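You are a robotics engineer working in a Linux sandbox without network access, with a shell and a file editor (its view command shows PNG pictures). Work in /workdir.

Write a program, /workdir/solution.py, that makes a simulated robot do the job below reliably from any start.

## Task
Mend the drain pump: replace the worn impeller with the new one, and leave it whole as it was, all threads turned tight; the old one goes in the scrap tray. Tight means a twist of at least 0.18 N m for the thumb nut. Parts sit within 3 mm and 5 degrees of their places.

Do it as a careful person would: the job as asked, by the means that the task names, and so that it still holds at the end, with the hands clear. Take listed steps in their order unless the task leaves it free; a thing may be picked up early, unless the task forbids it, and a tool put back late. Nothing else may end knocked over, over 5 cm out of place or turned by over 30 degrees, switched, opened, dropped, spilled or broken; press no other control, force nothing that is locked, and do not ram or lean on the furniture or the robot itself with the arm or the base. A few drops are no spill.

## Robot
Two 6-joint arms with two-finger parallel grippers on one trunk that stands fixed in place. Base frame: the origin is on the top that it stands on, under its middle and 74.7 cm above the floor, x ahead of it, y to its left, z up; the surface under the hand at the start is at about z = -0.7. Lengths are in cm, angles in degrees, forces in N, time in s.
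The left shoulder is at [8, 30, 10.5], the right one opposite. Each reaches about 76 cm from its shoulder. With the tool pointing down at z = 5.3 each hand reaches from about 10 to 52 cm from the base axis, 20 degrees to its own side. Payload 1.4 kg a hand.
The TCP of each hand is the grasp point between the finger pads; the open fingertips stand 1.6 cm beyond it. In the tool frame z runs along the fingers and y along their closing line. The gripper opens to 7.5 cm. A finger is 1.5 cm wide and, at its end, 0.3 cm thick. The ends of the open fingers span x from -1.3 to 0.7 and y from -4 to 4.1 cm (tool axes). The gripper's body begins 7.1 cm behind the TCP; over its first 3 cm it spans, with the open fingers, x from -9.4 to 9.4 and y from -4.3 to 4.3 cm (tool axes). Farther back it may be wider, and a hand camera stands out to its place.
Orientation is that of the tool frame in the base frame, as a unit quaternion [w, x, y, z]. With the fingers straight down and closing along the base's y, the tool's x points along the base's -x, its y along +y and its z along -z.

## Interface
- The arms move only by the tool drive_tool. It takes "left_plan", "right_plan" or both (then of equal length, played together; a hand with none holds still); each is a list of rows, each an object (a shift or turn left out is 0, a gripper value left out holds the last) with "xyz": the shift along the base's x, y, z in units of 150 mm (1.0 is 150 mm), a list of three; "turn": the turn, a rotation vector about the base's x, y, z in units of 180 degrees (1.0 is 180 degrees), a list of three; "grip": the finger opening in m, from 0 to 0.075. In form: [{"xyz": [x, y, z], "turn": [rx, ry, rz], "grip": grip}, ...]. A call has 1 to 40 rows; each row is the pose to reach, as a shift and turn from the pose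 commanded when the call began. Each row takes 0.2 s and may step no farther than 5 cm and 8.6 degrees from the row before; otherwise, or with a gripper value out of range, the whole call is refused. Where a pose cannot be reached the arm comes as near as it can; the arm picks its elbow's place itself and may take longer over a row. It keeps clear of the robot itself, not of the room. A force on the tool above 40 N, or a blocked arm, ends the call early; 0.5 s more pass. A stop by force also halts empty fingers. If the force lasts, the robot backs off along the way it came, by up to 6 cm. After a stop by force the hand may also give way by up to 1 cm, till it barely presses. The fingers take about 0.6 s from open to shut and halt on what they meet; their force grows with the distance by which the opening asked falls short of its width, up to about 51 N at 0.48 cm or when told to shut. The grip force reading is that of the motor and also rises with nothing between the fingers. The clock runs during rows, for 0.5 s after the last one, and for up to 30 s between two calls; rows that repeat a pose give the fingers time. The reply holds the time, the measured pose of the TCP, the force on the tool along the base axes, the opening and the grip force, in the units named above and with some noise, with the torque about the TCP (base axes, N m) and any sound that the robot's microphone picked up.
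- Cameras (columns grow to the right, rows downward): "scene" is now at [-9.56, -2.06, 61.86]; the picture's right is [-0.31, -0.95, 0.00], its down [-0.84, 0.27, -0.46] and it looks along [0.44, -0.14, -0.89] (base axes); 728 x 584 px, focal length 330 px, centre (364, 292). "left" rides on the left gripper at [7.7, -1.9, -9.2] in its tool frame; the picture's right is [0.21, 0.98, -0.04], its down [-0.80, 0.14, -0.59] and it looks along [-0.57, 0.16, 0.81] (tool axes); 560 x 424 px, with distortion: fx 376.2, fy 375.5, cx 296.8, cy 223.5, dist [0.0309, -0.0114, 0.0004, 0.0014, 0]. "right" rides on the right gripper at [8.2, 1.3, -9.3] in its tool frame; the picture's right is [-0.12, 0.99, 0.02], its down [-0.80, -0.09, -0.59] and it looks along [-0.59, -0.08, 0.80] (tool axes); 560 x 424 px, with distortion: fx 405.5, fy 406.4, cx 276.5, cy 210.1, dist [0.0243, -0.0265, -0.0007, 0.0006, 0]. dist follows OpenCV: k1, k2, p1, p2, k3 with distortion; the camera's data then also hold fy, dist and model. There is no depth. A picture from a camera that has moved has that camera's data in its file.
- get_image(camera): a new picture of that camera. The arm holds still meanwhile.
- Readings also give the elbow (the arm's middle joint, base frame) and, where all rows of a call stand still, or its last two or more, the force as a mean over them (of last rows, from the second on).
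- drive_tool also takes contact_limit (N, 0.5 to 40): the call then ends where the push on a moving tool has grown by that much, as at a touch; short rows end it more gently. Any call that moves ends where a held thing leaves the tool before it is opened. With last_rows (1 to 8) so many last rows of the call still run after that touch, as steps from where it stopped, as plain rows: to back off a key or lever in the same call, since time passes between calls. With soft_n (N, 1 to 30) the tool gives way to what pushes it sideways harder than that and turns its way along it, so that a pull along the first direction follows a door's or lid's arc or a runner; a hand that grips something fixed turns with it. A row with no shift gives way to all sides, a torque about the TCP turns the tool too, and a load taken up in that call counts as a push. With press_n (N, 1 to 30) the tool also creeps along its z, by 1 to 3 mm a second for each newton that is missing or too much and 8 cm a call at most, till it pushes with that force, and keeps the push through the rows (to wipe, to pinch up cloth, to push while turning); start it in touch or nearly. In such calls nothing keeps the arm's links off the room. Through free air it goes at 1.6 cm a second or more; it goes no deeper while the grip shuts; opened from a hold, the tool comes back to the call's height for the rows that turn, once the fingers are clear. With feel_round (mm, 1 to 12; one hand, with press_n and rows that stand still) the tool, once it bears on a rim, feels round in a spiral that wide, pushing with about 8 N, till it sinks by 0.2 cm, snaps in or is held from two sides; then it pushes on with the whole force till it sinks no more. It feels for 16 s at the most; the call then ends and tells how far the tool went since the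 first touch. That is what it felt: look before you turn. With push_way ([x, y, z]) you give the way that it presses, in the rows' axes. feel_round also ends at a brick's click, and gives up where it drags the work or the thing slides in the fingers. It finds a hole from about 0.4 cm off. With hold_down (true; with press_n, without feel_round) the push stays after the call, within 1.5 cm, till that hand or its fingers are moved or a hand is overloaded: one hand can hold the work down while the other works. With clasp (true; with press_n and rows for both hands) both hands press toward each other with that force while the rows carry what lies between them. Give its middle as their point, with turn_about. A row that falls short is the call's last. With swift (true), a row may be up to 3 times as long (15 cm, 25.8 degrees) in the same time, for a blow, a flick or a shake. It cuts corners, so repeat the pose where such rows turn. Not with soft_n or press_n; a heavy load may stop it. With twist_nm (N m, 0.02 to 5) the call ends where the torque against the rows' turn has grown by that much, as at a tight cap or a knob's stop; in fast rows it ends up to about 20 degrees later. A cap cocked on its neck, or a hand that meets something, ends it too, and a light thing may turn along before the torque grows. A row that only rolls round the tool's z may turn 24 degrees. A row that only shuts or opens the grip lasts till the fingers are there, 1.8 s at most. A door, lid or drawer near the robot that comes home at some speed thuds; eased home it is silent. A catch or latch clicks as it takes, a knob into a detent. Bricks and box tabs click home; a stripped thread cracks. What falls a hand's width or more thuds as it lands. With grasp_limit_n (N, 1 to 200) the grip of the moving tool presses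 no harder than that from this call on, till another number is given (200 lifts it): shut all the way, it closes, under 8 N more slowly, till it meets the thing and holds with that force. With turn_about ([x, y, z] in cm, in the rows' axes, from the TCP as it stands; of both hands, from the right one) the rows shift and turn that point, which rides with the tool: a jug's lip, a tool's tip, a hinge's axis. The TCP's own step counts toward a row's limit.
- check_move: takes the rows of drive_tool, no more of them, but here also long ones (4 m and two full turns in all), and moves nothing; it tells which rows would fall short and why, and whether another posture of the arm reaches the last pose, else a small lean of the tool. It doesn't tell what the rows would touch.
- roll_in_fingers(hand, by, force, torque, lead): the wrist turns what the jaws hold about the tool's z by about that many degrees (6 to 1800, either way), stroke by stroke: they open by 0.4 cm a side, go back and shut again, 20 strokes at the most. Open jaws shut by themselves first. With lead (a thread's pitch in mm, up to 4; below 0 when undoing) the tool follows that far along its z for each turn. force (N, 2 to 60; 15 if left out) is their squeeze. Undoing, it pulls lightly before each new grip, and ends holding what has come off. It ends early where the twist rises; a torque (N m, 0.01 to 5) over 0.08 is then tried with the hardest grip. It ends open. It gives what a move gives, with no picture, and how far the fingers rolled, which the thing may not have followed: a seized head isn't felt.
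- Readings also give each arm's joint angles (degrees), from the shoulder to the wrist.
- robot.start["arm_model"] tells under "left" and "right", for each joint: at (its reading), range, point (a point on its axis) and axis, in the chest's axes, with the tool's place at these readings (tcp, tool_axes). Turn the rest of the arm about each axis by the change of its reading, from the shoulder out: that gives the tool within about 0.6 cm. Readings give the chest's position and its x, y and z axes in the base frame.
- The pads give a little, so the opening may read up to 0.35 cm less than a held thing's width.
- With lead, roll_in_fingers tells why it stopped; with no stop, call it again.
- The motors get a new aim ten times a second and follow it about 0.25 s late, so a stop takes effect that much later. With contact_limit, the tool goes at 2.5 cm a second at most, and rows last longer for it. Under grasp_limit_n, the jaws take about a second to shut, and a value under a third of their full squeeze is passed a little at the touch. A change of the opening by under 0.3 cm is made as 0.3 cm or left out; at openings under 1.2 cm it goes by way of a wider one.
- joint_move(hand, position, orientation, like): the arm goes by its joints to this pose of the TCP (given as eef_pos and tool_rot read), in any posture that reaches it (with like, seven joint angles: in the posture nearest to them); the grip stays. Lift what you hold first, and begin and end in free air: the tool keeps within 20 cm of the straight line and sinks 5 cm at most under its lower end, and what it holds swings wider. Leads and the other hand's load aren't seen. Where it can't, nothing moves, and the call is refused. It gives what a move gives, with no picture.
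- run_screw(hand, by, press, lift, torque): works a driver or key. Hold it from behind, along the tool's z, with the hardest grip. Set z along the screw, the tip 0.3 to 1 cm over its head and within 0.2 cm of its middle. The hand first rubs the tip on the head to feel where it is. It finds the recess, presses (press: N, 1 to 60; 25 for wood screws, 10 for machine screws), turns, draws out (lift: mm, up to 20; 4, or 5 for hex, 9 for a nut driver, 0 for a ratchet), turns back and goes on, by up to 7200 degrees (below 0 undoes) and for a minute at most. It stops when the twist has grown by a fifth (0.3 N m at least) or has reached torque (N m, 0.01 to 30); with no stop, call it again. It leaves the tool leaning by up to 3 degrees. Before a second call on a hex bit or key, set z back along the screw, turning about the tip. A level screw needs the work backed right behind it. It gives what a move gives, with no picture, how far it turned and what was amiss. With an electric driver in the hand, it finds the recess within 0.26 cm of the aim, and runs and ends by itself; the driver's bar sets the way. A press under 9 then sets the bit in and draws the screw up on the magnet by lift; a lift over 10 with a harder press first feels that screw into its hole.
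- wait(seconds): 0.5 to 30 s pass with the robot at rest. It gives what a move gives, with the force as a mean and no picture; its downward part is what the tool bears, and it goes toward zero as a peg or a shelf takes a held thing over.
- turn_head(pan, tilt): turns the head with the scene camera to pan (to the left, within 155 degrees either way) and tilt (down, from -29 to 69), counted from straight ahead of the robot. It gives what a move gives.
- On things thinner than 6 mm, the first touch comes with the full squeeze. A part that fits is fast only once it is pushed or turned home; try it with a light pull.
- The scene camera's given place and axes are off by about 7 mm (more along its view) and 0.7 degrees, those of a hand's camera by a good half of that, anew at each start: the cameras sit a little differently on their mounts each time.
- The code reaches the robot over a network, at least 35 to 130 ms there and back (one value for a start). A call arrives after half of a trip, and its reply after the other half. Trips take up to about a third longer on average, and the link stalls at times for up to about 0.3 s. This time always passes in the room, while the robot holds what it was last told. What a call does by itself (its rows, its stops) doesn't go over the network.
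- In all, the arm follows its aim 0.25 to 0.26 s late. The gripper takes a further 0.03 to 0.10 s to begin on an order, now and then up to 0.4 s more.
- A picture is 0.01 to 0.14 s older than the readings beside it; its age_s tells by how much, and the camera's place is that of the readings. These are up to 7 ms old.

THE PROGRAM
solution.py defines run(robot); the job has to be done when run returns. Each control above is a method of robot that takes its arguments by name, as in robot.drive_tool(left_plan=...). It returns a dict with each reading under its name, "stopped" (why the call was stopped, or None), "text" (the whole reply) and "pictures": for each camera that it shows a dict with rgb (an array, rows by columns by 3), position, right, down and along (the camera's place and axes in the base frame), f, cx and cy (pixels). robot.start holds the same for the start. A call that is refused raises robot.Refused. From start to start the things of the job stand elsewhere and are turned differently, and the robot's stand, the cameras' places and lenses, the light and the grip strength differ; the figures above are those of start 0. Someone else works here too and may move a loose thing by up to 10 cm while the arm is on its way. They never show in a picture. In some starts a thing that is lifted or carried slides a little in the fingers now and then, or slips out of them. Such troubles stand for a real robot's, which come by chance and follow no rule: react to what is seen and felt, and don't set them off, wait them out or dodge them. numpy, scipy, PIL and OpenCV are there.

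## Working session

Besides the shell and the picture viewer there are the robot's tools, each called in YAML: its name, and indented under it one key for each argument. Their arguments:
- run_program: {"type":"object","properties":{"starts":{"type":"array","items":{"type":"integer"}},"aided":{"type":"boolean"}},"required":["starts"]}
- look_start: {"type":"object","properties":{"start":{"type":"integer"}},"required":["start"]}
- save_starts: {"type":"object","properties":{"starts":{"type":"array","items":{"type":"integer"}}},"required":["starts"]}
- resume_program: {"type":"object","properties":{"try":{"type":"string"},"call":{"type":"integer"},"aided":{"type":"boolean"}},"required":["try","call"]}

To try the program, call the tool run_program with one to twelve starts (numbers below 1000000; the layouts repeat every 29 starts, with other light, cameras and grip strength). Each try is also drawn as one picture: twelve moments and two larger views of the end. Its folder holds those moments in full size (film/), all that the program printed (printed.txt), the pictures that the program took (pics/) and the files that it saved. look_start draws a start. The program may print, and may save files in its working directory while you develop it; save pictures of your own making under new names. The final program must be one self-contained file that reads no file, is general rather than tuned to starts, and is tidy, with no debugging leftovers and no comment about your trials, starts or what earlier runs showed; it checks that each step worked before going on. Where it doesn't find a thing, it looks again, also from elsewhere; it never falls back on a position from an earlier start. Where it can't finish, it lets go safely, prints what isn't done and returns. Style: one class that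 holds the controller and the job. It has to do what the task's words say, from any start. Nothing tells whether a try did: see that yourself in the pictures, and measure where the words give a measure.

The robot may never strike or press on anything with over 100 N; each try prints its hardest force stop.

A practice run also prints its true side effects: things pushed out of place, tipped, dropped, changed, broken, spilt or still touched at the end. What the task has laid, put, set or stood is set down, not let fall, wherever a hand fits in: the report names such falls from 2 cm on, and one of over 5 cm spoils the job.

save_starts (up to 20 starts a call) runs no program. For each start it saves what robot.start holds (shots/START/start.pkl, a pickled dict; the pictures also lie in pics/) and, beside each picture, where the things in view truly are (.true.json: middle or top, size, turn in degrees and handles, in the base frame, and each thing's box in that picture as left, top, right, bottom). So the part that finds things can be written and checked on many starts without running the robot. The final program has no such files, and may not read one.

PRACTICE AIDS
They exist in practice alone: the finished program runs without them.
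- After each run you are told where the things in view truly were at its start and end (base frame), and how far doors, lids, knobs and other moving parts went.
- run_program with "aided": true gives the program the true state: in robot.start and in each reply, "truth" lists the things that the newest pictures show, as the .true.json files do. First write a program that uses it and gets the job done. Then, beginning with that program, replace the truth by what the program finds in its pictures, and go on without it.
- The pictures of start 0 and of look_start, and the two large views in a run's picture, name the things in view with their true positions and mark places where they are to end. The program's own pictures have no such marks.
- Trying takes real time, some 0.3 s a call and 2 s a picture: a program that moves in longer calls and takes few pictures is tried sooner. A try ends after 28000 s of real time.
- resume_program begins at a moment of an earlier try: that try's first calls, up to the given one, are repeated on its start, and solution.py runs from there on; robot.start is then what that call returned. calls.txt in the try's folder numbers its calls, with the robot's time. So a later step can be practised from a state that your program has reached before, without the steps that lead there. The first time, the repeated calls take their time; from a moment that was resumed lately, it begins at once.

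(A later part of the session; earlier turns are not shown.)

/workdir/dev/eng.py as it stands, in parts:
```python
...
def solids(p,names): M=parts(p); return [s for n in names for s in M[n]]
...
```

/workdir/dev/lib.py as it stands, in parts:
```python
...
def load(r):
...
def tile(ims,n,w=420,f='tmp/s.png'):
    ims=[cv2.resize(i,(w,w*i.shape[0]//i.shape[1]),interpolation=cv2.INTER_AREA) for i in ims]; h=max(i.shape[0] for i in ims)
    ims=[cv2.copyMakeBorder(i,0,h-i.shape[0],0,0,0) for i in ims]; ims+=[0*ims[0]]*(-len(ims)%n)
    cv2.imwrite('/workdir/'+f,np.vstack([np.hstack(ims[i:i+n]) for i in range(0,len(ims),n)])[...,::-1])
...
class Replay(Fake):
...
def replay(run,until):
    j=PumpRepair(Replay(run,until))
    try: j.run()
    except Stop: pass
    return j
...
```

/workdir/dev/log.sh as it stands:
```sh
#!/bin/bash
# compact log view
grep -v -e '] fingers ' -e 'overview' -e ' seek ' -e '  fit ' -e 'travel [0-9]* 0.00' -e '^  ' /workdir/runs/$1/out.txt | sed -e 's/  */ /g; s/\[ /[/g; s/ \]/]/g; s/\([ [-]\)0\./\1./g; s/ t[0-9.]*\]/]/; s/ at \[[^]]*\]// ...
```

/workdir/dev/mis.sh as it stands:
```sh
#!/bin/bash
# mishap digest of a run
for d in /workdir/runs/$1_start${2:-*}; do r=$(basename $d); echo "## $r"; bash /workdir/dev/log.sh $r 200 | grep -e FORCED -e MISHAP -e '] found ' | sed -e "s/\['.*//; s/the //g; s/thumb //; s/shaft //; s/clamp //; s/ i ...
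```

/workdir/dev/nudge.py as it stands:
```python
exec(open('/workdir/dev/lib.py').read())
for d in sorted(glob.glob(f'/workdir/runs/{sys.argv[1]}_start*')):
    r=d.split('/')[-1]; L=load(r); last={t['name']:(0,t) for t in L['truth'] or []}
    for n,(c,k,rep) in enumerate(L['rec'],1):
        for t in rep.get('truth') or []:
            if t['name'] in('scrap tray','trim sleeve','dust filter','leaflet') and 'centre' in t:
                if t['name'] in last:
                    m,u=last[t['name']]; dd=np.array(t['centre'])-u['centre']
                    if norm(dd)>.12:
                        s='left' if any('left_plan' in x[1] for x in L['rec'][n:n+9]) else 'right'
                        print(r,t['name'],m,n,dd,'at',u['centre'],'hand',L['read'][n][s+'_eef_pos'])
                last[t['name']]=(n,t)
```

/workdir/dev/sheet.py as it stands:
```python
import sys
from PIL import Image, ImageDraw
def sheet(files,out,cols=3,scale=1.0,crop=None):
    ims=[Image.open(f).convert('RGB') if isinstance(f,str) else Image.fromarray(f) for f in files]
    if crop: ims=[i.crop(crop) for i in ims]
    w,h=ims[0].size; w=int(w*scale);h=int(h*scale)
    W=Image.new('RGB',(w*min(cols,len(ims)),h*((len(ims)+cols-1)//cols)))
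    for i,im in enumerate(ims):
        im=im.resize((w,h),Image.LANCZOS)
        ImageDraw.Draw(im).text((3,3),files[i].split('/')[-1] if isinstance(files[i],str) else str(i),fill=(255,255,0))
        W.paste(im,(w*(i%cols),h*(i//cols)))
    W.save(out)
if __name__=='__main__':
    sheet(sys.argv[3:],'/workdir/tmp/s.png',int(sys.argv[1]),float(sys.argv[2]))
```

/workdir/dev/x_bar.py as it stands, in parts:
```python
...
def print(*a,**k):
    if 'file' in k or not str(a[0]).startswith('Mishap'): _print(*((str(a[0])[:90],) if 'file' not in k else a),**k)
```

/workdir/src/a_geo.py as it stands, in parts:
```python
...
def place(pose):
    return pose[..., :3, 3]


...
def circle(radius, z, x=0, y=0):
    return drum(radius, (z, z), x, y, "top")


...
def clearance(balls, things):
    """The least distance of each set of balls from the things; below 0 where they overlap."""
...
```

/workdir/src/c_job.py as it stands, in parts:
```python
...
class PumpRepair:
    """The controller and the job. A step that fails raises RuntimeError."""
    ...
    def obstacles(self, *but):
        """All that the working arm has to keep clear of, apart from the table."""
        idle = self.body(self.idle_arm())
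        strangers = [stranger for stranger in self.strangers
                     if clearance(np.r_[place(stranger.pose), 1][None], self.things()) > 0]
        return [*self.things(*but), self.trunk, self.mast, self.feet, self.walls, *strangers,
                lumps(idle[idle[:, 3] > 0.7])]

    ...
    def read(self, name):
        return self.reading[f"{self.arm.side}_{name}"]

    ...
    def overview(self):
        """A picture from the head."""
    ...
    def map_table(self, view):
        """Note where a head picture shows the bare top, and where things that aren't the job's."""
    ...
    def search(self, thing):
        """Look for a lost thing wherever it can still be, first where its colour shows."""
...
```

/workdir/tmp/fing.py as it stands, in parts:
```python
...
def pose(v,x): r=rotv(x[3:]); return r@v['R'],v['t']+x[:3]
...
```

```bash
cd /workdir; bash dev/mis.sh 041 '*' 560 | grep -v '^$'
```

```text
## 041_start256
[281] FORCED bar rise [-24.09 1.9 -1.55];
## 041_start257
[287] FORCED bar rise [3.27 13.33 -.32];[308] found bar table err [.33 -.28 -.] tilt .9/0;
## 041_start258
[129] FORCED bar rise [-.09 -.01 9.92];[194] found clip fallen err [.08 -.18 .08] tilt 179.0/180;[211] found clip fallen err [.11 -.31 .11] tilt 179.0/180;[229] clip doesn't lie as it was set down ;[245] found clip fallen err [.49 -.05 .18] tilt 178.6/180;[264] clip doesn't lie as it was set down ;[280] found clip fallen err [.4 -.11 .13] tilt 178.1/180;[299] clip doesn't lie as it was set down ;[316] found clip fallen err [.42 -.05 .12] tilt 94.1/90;[448] FORCED bar travel [-4.78 6.25 13.63];[466] found bar fallen err [.27 -.3 -.19] tilt 179.6/178;[483]
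## 041_start259
[137] FORCED bar travel [-28.92 .95 13.74];[155] found bar table err [.48 -.03 .17] tilt .4/0;[321] FORCED bar travel [-32.78 3.22 13.87];[345] found bar table err [.59 .03 .12] tilt .1/0;
## 041_start260
[129] FORCED bar travel [.17 . 13.23];[293] FORCED bar travel [30.7 10.18 13.17];[311] found bar fallen err [.04 -.24 .4] tilt 14.6/15;
## 041_start261
[284] FORCED bar travel [14.44 14.15 13.93];[308] found bar table err [.06 .14 .44] tilt 1.2/0;
## 041_start262
[130] FORCED bar travel [21.64 5.84 13.67];[148] found bar fallen err [-.26 .58 .47] tilt .8/0;[314] FORCED bar travel [36.84 -4.18 1.36];[332] found bar table err [-.19 .55 .27] tilt .8/0;
## 041_start263
[25] found scrap tray table err [1.28 .31 -.12] tilt .3/0;[138] FORCED bar travel [.08 1.01 17.1];[144] there is no clear way for arm ;[154] there is no clear way for arm ;[176] found bar fallen err [.71 .21 .73] tilt 5.7/175;[337] found bar fallen err [1.07 -.23 .27] tilt .4/180;[348] FORCED bar travel [42.68 -4.86 2.06];[372] found bar fallen err [.79 6.35 -.06] tilt 178.5/180;[385] found bar fallen err [.96 . .15] tilt 178.9/180;[395] fingers didn't close on bar ;[417] found bar fallen err [.96 -.11 .09] tilt 179.6/180;[427] fingers didn't close on ba
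## 041_start264
[128] FORCED bar rise [.04 -.03 9.93];[286] FORCED bar rise [8.46 13.2 .02];[304] found bar table err [.21 -.05 .21] tilt .8/0;
## 041_start266
[28] found scrap tray table err [-1.38 .01 .12] tilt .3/0;[148] FORCED bar travel [-4. 3.42 13.69];[177] found bar table err [-1.4 .27 .25] tilt .4/0;[177] there is no room for hand at bar ;[315] there is no room for hand at bar ;[318] there is no room for hand at bar ;[321] there is no room for hand at bar ;[324] there is no room for hand at bar ;[327] there is no room for hand at bar ;[330] there is no room for hand at bar ;[333] there is no room for hand at bar ;[336] there is no room for hand at bar ;[339] there is no room for hand at bar ;[342] ther
## 041_start267
[24] found scrap tray table err [.56 -.33 .09] tilt .0/0;[136] FORCED bar travel [-7.8 .79 11.35];[151] found bar fallen err [-.12 .44 .3] tilt 171.5/171;[171] bar doesn't lie as it was set down ;[187] found bar table err [-.32 .04 .27] tilt .7/0;[191] FORCE 41 N ;[345] FORCED bar travel [5.05 13.19 11.26];[363] found bar table err [.01 .24 .03] tilt 1.2/0;[363] there is no room for hand at bar ;[366] there is no room for hand at bar ;[369] there is no room for hand at bar ;[372] there is no room for hand at bar ;[375] there is no room for hand at bar ;[
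## 041_start280
[286] FORCED bar travel [-18.05 -8.63 12.2];[306] found bar table err [.61 -.08 .12] tilt 1.2/0;
```

```bash
cd /workdir && bash dev/rng.sh 041_start260 311 365 150 24 | cut -d' ' -f1,2,5-; echo; bash dev/rng.sh 041_start263 170 200 150 14| cut -d' ' -f1,2,5-;  bash dev/rng.sh 041_start263 336 430 150 60 | grep -v -e inspect -e seated | cut -d' ' -f1,2,5- | head -24; echo;  bash dev/rng.sh 041_start267 151 200 150 40 | grep -v -e inspect -e seated| cut -d' ' -f1,2,5-; sed -n '/^def random_grasps/,$p' src/a_geo.py
```

```text
[311] inspect [30. -35.5 .73] 2.67 4
[311] fallen 4 630.58 .78 .54 err [.04 -.24 .4] yaw 128.8/129.0 tilt 14.6/15
[311] found fallen err [.04 -.24 .4] yaw 128.8/129.0 tilt 14.6/15
[311] odd 3.97 [.36 . 1.08] 5.82 9.14 218
[313] follow 1.04 [-.05 -.03 -.01] err [-.01 -.26 .4] yaw 128.9/129.0 tilt 15.3/15
[316] follow .95 [-.07 -.12 -.03] err [-.07 -.38 .37] yaw 128.6/129.0 tilt 15.2/15
[319] hold .83 .84 [.47 .02 1.16] [-5.7 .19] err [-.13 -.31 .39] yaw 129.7/130.0 tilt 15.0/15
[321] spot 1500 [22.5 -46.] 2.62 22.98 2.78 2.93
[323] hold .77 .78 [.47 . 1.18] [-5.65 .03] err [-.03 -.35 .35] yaw -39.7/-39.0 tilt 2.4/3
[326] down [22.45 -46.07 .33] -.07
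[330] follow .77 [.06 .12 -.25] err [.01 -.26 .41] yaw -40.0/-40.0 tilt .3/0
[331] odd 3.97 [.01 . 1.5] 3.02 2.73 48
[333] follow .76 [-.02 -.01 -.02] err [-.01 -.27 .39] yaw -39.9/-40.0 tilt .2/0
[336] follow .72 [.04 .03 -.02] err [.03 -.24 .37] yaw -39.9/-40.0 tilt .1/0
[339] hold .79 .79 [-.01 .01 1.61] [-2.64 -.01] err [-.03 -.26 .35] yaw -40.0/-39.0 tilt .5/1
[341] spot 1500 [21. -46.] 3.57 21.93 .00 2.64
[343] hold .77 .77 [-.01 .01 1.61] [-2.6 -.06] err [-.04 -.36 .29] yaw -40.1/-39.0 tilt .4/1
[347] down [21.06 -46.1 -.08] -.07
[351] follow .76 [.04 .07 .13] err [-. -.33 .38] yaw -40.0/-39.0 tilt .2/0
[352] odd 3.97 [.85 . 1.56] 6.94 6.73 30
[354] follow .72 [.03 -. -.01] err [.03 -.34 .37] yaw -39.9/-39.0 tilt .2/0
[357] follow .73 [-.04 -. -.01] err [-.02 -.34 .36] yaw -40.0/-39.0 tilt .2/0
[360] hold .73 .73 [1.08 .02 1.59] [-6.98 -.51] err [-.02 -.27 .36] yaw -40.1/-39.0 tilt .9/1
[362] spot 1500 [21. -46.] 3.57 21.93 .00 7.02

[170] seated .30 [-.1 .01 .1] [1.3 -.25 1.32] err [-10.27 -1.86 8.87] yaw -86.3/-101.0 tilt .0/175
[170] inspect [17.69 -9.29 13.16] 1.37 5
[170] fallen 5 -198.79 .31 .18 err [-5.95 -6.06 13.78] yaw 114.5/-101.0 tilt 92.3/175
[173] seated .24 [.07 .01 -.1] [-.23 .51 .55] err [-10.27 -1.86 8.87] yaw -86.3/-101.0 tilt .0/175
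[173] inspect [17.69 -9.29 13.16] 2.05 6
[173] fallen 5 -92.37 .35 .19 err [-4.34 -6.45 9.5] yaw 105.9/-101.0 tilt 68.5/175
[176] seated .26 [.04 -.05 -.11] [.51 -.38 .53] err [-10.27 -1.86 8.87] yaw -86.3/-101.0 tilt .0/175
[176] inspect [20.78 -10.6 7.16] 2.62 6
[176] fallen 5 464.65 .66 .60 err [.71 .21 .73] yaw 78.7/-101.0 tilt 5.7/175
[176] found fallen err [.71 .21 .73] yaw -101.3/-101.0 tilt 5.7/175
[176] odd 4.32 [.99 . 1.54] 1.44 4.32 220
[178] follow .79 [-.22 -.08 .21] err [.49 .14 .94] yaw -101.1/-101.0 tilt 6.8/175
[184] follow .74 [.04 -.06 -.11] err [.53 .08 .83] yaw -100.9/-101.0 tilt 6.1/175
[187] hold .66 .66 [-.87 .02 1.75] [-1. -.04] err [.48 .07 .91] yaw -100.8/-101.0 tilt 6.5/174
[337] found fallen err [1.07 -.23 .27] yaw 120.0/120.0 tilt .4/180
[337] odd 4.32 [1.48 . 1.28] .30 .48 128
[339] follow .80 [-.19 .18 .61] err [.87 -.06 .88] yaw 120.0/120.0 tilt 1.1/180
[342] follow .76 [-.06 -.01 -.02] err [.81 -.06 .86] yaw 119.8/120.0 tilt .9/180
[345] hold .68 .68 [-1.39 . 1.36] [.95 .04] err [.75 -.01 .83] yaw 119.8/120.0 tilt .8/180
[347] spot 869 [9. -52.] 2.90 22.20 .86 .10
[348] FORCED travel [42.68 -4.86 2.06]
[350] MISHAP bar slipped out of the fingers ['back_off', 'lay_down', 'set_down', 'travel', '_d', 'drive'] [10.07 -50.39 4.47]
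[364] !! hand out of reach, approached as far as the arm can: row 23 (row 23: the arm would meet the robot's body; short by .5 cm a
[367] !! hand out of reach, approached as far as the arm can: row 2 (row 2: the arm would meet the robot's body; short by 1.3 cm an
[369] fallen 5 36.14 .49 .43 err [4.49 -20.12 2.22] yaw -137.9/110.0 tilt 103.3/180
[372] fallen 5 188.59 .58 .40 err [.79 6.35 -.06] yaw -69.6/110.0 tilt 178.5/180
[372] found fallen err [.79 6.35 -.06] yaw 110.4/110.0 tilt 178.5/180
[372] odd 4.32 [-1.38 . -.47] 139.05 40.69 267
[373] !! hand out of reach, approached as far as the arm can: row 15 (row 15: the arm would meet the robot's body; short by .5 cm a
[374] follow .23 [-.37 -.06 -.1] err [.42 6.3 -.16] yaw 110.1/110.0 tilt 178.5/180
[377] !! hand out of reach, approached as far as the arm can: row 2 (row 2: the arm would meet the robot's body; short by 3.6 cm an
[385] fallen 4 658.76 .82 .75 err [.96 . .15] yaw 110.2/110.0 tilt 178.9/180
[385] found fallen err [.96 . .15] yaw 110.2/110.0 tilt 178.9/180
[385] odd 4.32 [2.8 . -.18] 136.38 43.76 323
[386] !! hand out of reach, approached as far as the arm can: row 19 (row 19: the arm would meet the robot's body; short by .7 cm a
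[387] follow 1.06 [-.02 -.21 .03] err [.93 -.21 .18] yaw 110.1/110.0 tilt 179.3/180
[388] !! hand out of reach, approached as far as the arm can: row 1 (row 1: the arm would meet the robot's body; short by .7 cm and
[389] !! hand out of reach, approached as far as the arm can: row 1 (row 1: the arm would meet the robot's body; short by .9 cm and

[151] fallen 4 369.46 .80 .48 err [-.12 .44 .3] yaw -10.2/-10.0 tilt 171.5/171
[151] found fallen err [-.12 .44 .3] yaw -10.2/-10.0 tilt 171.5/171
[151] odd 3.89 [-1.61 -. -.68] 159.44 29.05 326
[153] follow .96 [.06 -.07 .1] err [-.05 .37 .4] yaw -10.6/-10.0 tilt 171.6/171
[159] follow .92 [-.02 .03 -.11] err [-.07 .39 .29] yaw -10.6/-10.0 tilt 171.4/171
[162] hold .94 .94 [-1.11 .03 1.4] [20.01 -.84] err [-.01 .35 .24] yaw -11.0/-10.0 tilt 171.4/171
[164] spot 554 [19.5 -50.5] 3.65 25.19 85.91 73.64
[166] hold .89 .90 [-1.12 .03 1.44] [19.91 -.59] err [-.13 .35 -.2] yaw 36.7/36.0 tilt 82.7/83
[168] down [19.79 -49.82 6.28] -.60
[171] MISHAP bar doesn't lie as it was set down ['back_off', 'lay_down', 'set_down'] [18.77 -49.97 10.69]
[187] fallen 4 677.93 .77 .65 err [-.32 .04 .27] yaw 175.8/-4.0 tilt .7/0
[187] found table err [-.32 .04 .27] yaw -4.2/-4.0 tilt .7/0
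[189] follow .90 [-.04 -.44 -.24] err [-.36 .11 .03] yaw -8.2/-8.0 tilt .2/0
[191] !! in row 2 (right hand): the force on the tool passed its limit at 41 N (the readings are from after the stop); the comman
[191] MISHAP row 2 (right hand): the force on the tool passed its limit at 41 N (the readings are from after the stop); the commanded pose 
[193] === lay_down
def random_grasps(part, random, count=4000):
    """For each way to pinch a solid of the part: its width, tool poses, and how deep they bite."""
    for solid, axis in product(part.solids, (1, 2)):
        span = 2 * solid.half[axis]
        thin = solid.half.min() < (0.05 if solid.round else 0.2)
        if thin or span > 5 or (solid.round and axis == 2):
            continue
        bites, sides, leans = random.uniform(size=(3, count))
        if solid.round:
            extent, sides = Z, spin(Z, 2 * np.pi * sides)
        else:
            extent, sides = 1 - SAME[axis, :3], spin(X, np.pi * (sides.round() + (axis - 1) / 2))
        spots = shift(random.uniform(-1, 1, (count, 3)) * extent * np.maximum(solid.half - 0.5, 0.1))
        yield span, solid.pose @ spots @ sides @ spin(Y, 2 * np.pi * leans) @ up(bites - FINGERTIP), bites


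def resting(part, grasp, span):
    """The most upright pose on the floor of its frame that a hand can give a part by a grasp."""
    axis = np.cross(Z, grasp[:3, 2]) + 1e-9
    poses = spin(axis / norm(axis), np.linspace(0, tilt(grasp @ DOWN), 40))
    outline = np.vstack([corners(solid) for solid in part.solids])
    poses = up(-carry(poses, outline)[..., 2].min(1)) @ poses
    balls = carry_balls(poses @ grasp, hand_balls(span + OPENING))
    clear = (balls[..., 2] - 1.3 * balls[..., 3]).min(1) > -0.1
    return next(iter(poses[clear & (tilt(poses @ grasp @ DOWN) < 80 * DEG)]), poses[-1])
```

```bash
cd /workdir
cat > tmp/n6.py <<'E'
import glob,re,numpy as np
H={}
for f in sorted(glob.glob('runs/0[34]*/out.txt')):
    st=None
    for l in open(f):
        if '=== STEP' in l: st=l.split('STEP ')[1].strip()
        if 'MISHAP' in l or '] odd' in l: st=None
        m=re.search(r'\] hold ([a-z ]+) [-\d. ]+\[([^\]]*)\]',l)
        if m and st: H.setdefault(st,[]).append(float(m.group(2).split()[2])-1.5); st=None
for k in H: print(k,len(H[k]),np.percentile(H[k],[0,5,50,95]).round(2))
E
python tmp/n6.py; python dev/nudge.py 041 | cut -c1-250; cat > tmp/n7.py <<'E'
exec(open('dev/lib.py').read())
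g=[]
for d in sorted(glob.glob('runs/041_*')):
    L=load(d[5:]); g+=[r[s+'_finger_gap'] for c,k,r in L['rec'] for s in('left','right') if r.get(s+'_finger_gap',9)<.6]
print(g)
E
OMP_NUM_THREADS=1 python tmp/n7.py
```

```text
thumb nut lay_down 138 [0.4  0.51 0.76 0.91]
clamp bar lay_down 62 [0.22 0.23 0.37 0.5 ]
shaft clip lay_down 65 [0.15 0.2  0.36 0.53]
worn impeller scrap 67 [1.45 1.57 1.79 1.99]
new impeller mount 68 [1.28 1.4  1.64 1.93]
shaft clip mount 72 [0.12 0.18 0.3  0.44]
housing mount 71 [3.61 3.64 4.   4.31]
clamp bar mount 63 [0.14 0.19 0.41 0.56]
thumb nut mount 115 [0.24 0.38 0.57 0.8 ]
housing lay_down 63 [3.57 3.71 4.07 4.4 ]
041_start260 scrap tray 293 294 [ 0.1 -0.1  0. ] at [24.4, -30.8, 1.2] hand [29.57, -32.58, 16.66]
041_start261 leaflet 284 285 [0.2 0.  0. ] at [44.2, -4.7, 13.6] hand [29.96, -18.1, 16.95]
041_start263 leaflet 138 139 [0.2 0.  0. ] at [39.0, -3.5, 12.8] hand [18.78, -11.77, 20.69]
041_start266 leaflet 148 149 [0.3 0.2 0. ] at [47.1, -9.8, 12.8] hand [28.46, -27.47, 16.85]
041_start267 leaflet 136 137 [0.2 0.  0. ] at [38.8, -1.2, 11.7] hand [20.22, -0.02, 14.83]
041_start267 trim sleeve 145 165 [0.8 0.3 0. ] at [12.4, -44.6, 2.2] hand [18.69, -50.58, 12.36]
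041_start267 trim sleeve 166 167 [2.2 1.5 0. ] at [13.3, -44.3, 2.2] hand [19.1, -49.42, 7.55]
041_start267 trim sleeve 169 170 [0.2 0.4 0. ] at [15.6, -42.8, 2.2] hand [19.24, -49.04, 7.11]
041_start267 trim sleeve 187 188 [ 5.4 -3.2  0. ] at [15.8, -42.4, 2.2] hand [18.08, -47.2, 6.33]
041_start267 trim sleeve 189 190 [ 1.4 -1.2  0. ] at [21.2, -45.6, 2.2] hand [19.09, -48.13, 5.9]
041_start267 trim sleeve 190 191 [0.6 0.3 0. ] at [22.6, -46.8, 2.2] hand [19.81, -47.69, 6.26]
041_start267 trim sleeve 194 195 [1.2 1.1 0. ] at [23.2, -46.5, 2.2] hand [21.0, -11.63, 14.2]
041_start267 trim sleeve 336 337 [0.1 0.3 0. ] at [24.4, -45.4, 2.2] hand [18.42, -50.68, 1.34]
041_start267 leaflet 345 346 [0.4 0.2 0. ] at [39.0, -1.2, 11.7] hand [33.33, -10.04, 14.71]
[0.0, 0.0, 0.0, 0.0, 0.0, 0.0, 0.0, 0.0, 0.0, 0.0, 0.0, 0.0, 0.0, 0.0, 0.0, 0.0, 0.0, 0.0, 0.0, 0.0, 0.0, 0.0, 0.0, 0.0, 0.0, 0.0, 0.0, 0.0, 0.0]
```

```bash
cd /workdir && cat > tmp/n8.py <<'E'
exec(open('dev/lib.py').read())
j=replay('041_start267',135); L=j.robot.L
print([(place(s.pose).round(1),s.solids[0].half.round(1)) for s in j.strangers])
ims=[]
for n in sorted(L['file']):
    if 'scene' in L['file'][n] and n<165 and (n<30 or n>120): ims.append(cv2.imread(L['file'][n])[150:400,380:680,::-1].copy())
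b=np.repeat(j.bare[::-1,::-1,None]*np.uint8(200),3,2).copy()
cv2.circle(b,(int((70+44.6)*2),int((56-12.4)*2)),5,(255,0,0),1)
tile([cv2.resize(b[:,140:],None,fx=4,fy=4,interpolation=0)]+ims[:2]+ims[-1:],4,380)
E
OMP_NUM_THREADS=1 python tmp/n8.py
```

```text
[(array([ 31.2, -36.1,   1.4]), array([5.7, 5.7, 3. ])), (array([46.9, 53.2,  1.4]), array([3.1, 3.1, 3. ]))]
```

View /workdir/tmp/s.png

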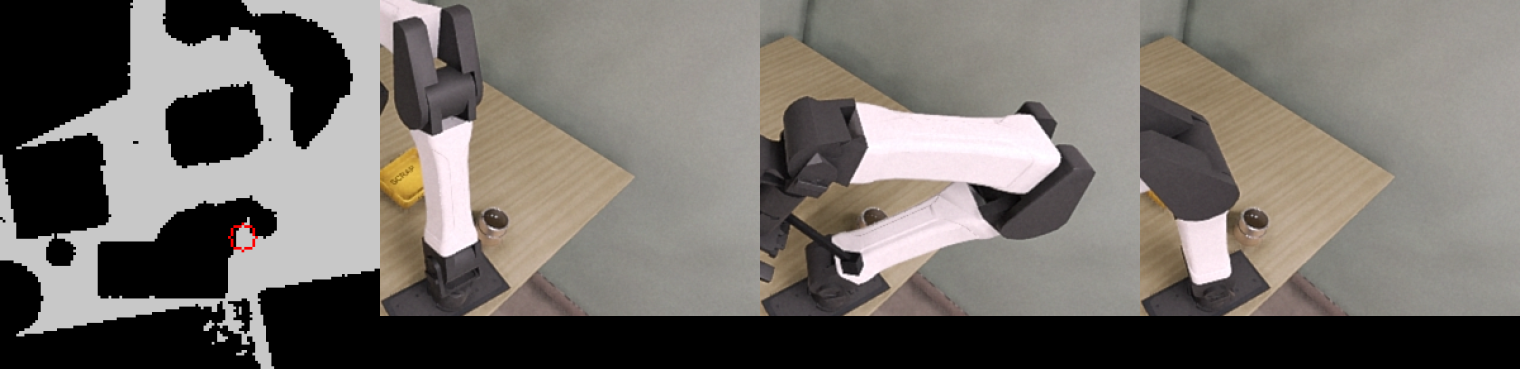

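```bash
cd /workdir && cat > tmp/n9.py <<'E'
exec(open('dev/lib.py').read())
import os
for d in sorted(glob.glob('runs/041_*')+glob.glob('runs/03[67]_*'))[int(sys.argv[1])::2]:
    r=d[5:]
    try: j=replay(r,45)
    except AssertionError as e: print(r,e); continue
    j.robot=None
    for a in j.arms: a.view=Record(**{k:v for k,v in vars(a.view).items()})
    pickle.dump(vars(j),open(f'tmp/st_{r}.pkl','wb'))
E
cat > tmp/n10.py <<'E'
exec(open('dev/lib.py').read())
for f in sorted(glob.glob('tmp/st_*.pkl')):
    r=f[7:-4]; j=PumpRepair.__new__(PumpRepair); vars(j).update(pickle.load(open(f,'rb'))); j.robot=Replay(r,9999); L=j.robot.L; j.strangers=[]
    for n in sorted(L['file']):
        if 'scene' in L['file'][n] and n<140: j.reading=L['read'][n] or L['start']; j.robot.n=n-1; j.map_table(j.overview())
    T={}
    for n in L['tru']:
        for t in L['tru'][n]: T.setdefault(t['name'],t.get('centre'))
    S=[s for s in j.obstacles() if any(s is x for x in j.strangers)]
    c=lambda k:'-' if k not in T else '%.1f'%min(9,clearance(np.r_[T[k][:2],j.table.pose[2,3]+2,0][None],S) if S else 9)
    print(r[9:],len(S),c('trim sleeve'),c('dust filter'),end=' | ')
E
export OMP_NUM_THREADS=1; (python tmp/n9.py 0 & python tmp/n9.py 1; wait); python tmp/n10.py
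```

```text
244 2 0.9 -2.0 | 245 2 -0.1 -2.0 | 246 5 -1.8 -2.0 | 247 3 -2.0 -2.0 | 248 0 9.0 9.0 | 249 8 0.2 0.3 | 250 4 -1.5 -2.0 | 254 2 9.0 -2.0 | 203 4 -0.6 -2.0 | 204 3 0.1 -1.8 | 205 3 -0.3 -2.0 | 206 5 -1.7 -2.0 | 244 3 0.9 -2.0 | 249 7 0.2 -2.0 | 251 2 9.0 -2.0 | 252 2 -1.4 -2.0 | 253 1 -1.1 9.0 | 255 2 0.7 -1.8 | 256 5 -1.7 -2.0 | 257 3 -0.2 -2.0 | 258 2 -1.5 -2.0 | 259 4 -1.7 -2.0 | 260 2 -0.6 -2.0 | 261 3 -0.2 -0.1 | 262 1 9.0 9.0 | 263 4 -0.4 -2.0 | 264 3 -1.4 -2.0 | 266 4 9.0 -1.7 | 267 2 9.0 -2.0 | 280 2 9.0 -2.0 | 
```

```bash
cd /workdir && ls && cat build.sh && cp tmp/final_038.py solution.py && wc -l src/*.py solution.py && diff -r src src_037 | head -80
```

```text
__pycache__
build.sh
dev
out.txt
pics
runs
shots
solution.py
src
src_022
src_025
src_026b
src_030
src_032
src_034
src_037
start0
tmp
#!/bin/bash
cd /workdir
if [ "$1" = final ]; then cat src/*.py | grep -v '#D$' > solution.py; else cat src/*.py dev/hooks.py $1 > solution.py; fi
python -m py_compile solution.py && wc -l solution.py
   364 src/a_geo.py
   218 src/b_vis.py
  1220 src/c_job.py
  1771 solution.py
  3573 total
diff -r src/c_job.py src_037/c_job.py
657,661d656
<         self.keep_ends(thing)
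<         self.note("found", thing.name, thing.where, _cmp(thing.name, thing.pose, thing.solids))  #D
< 
<     def keep_ends(self, thing):
<         """The bar's ends look alike, so it is taken to have turned as little as may be."""
663a659
>         self.note("found", thing.name, thing.where, _cmp(thing.name, thing.pose, thing.solids))  #D
905d900
<             self.keep_ends(thing)
```

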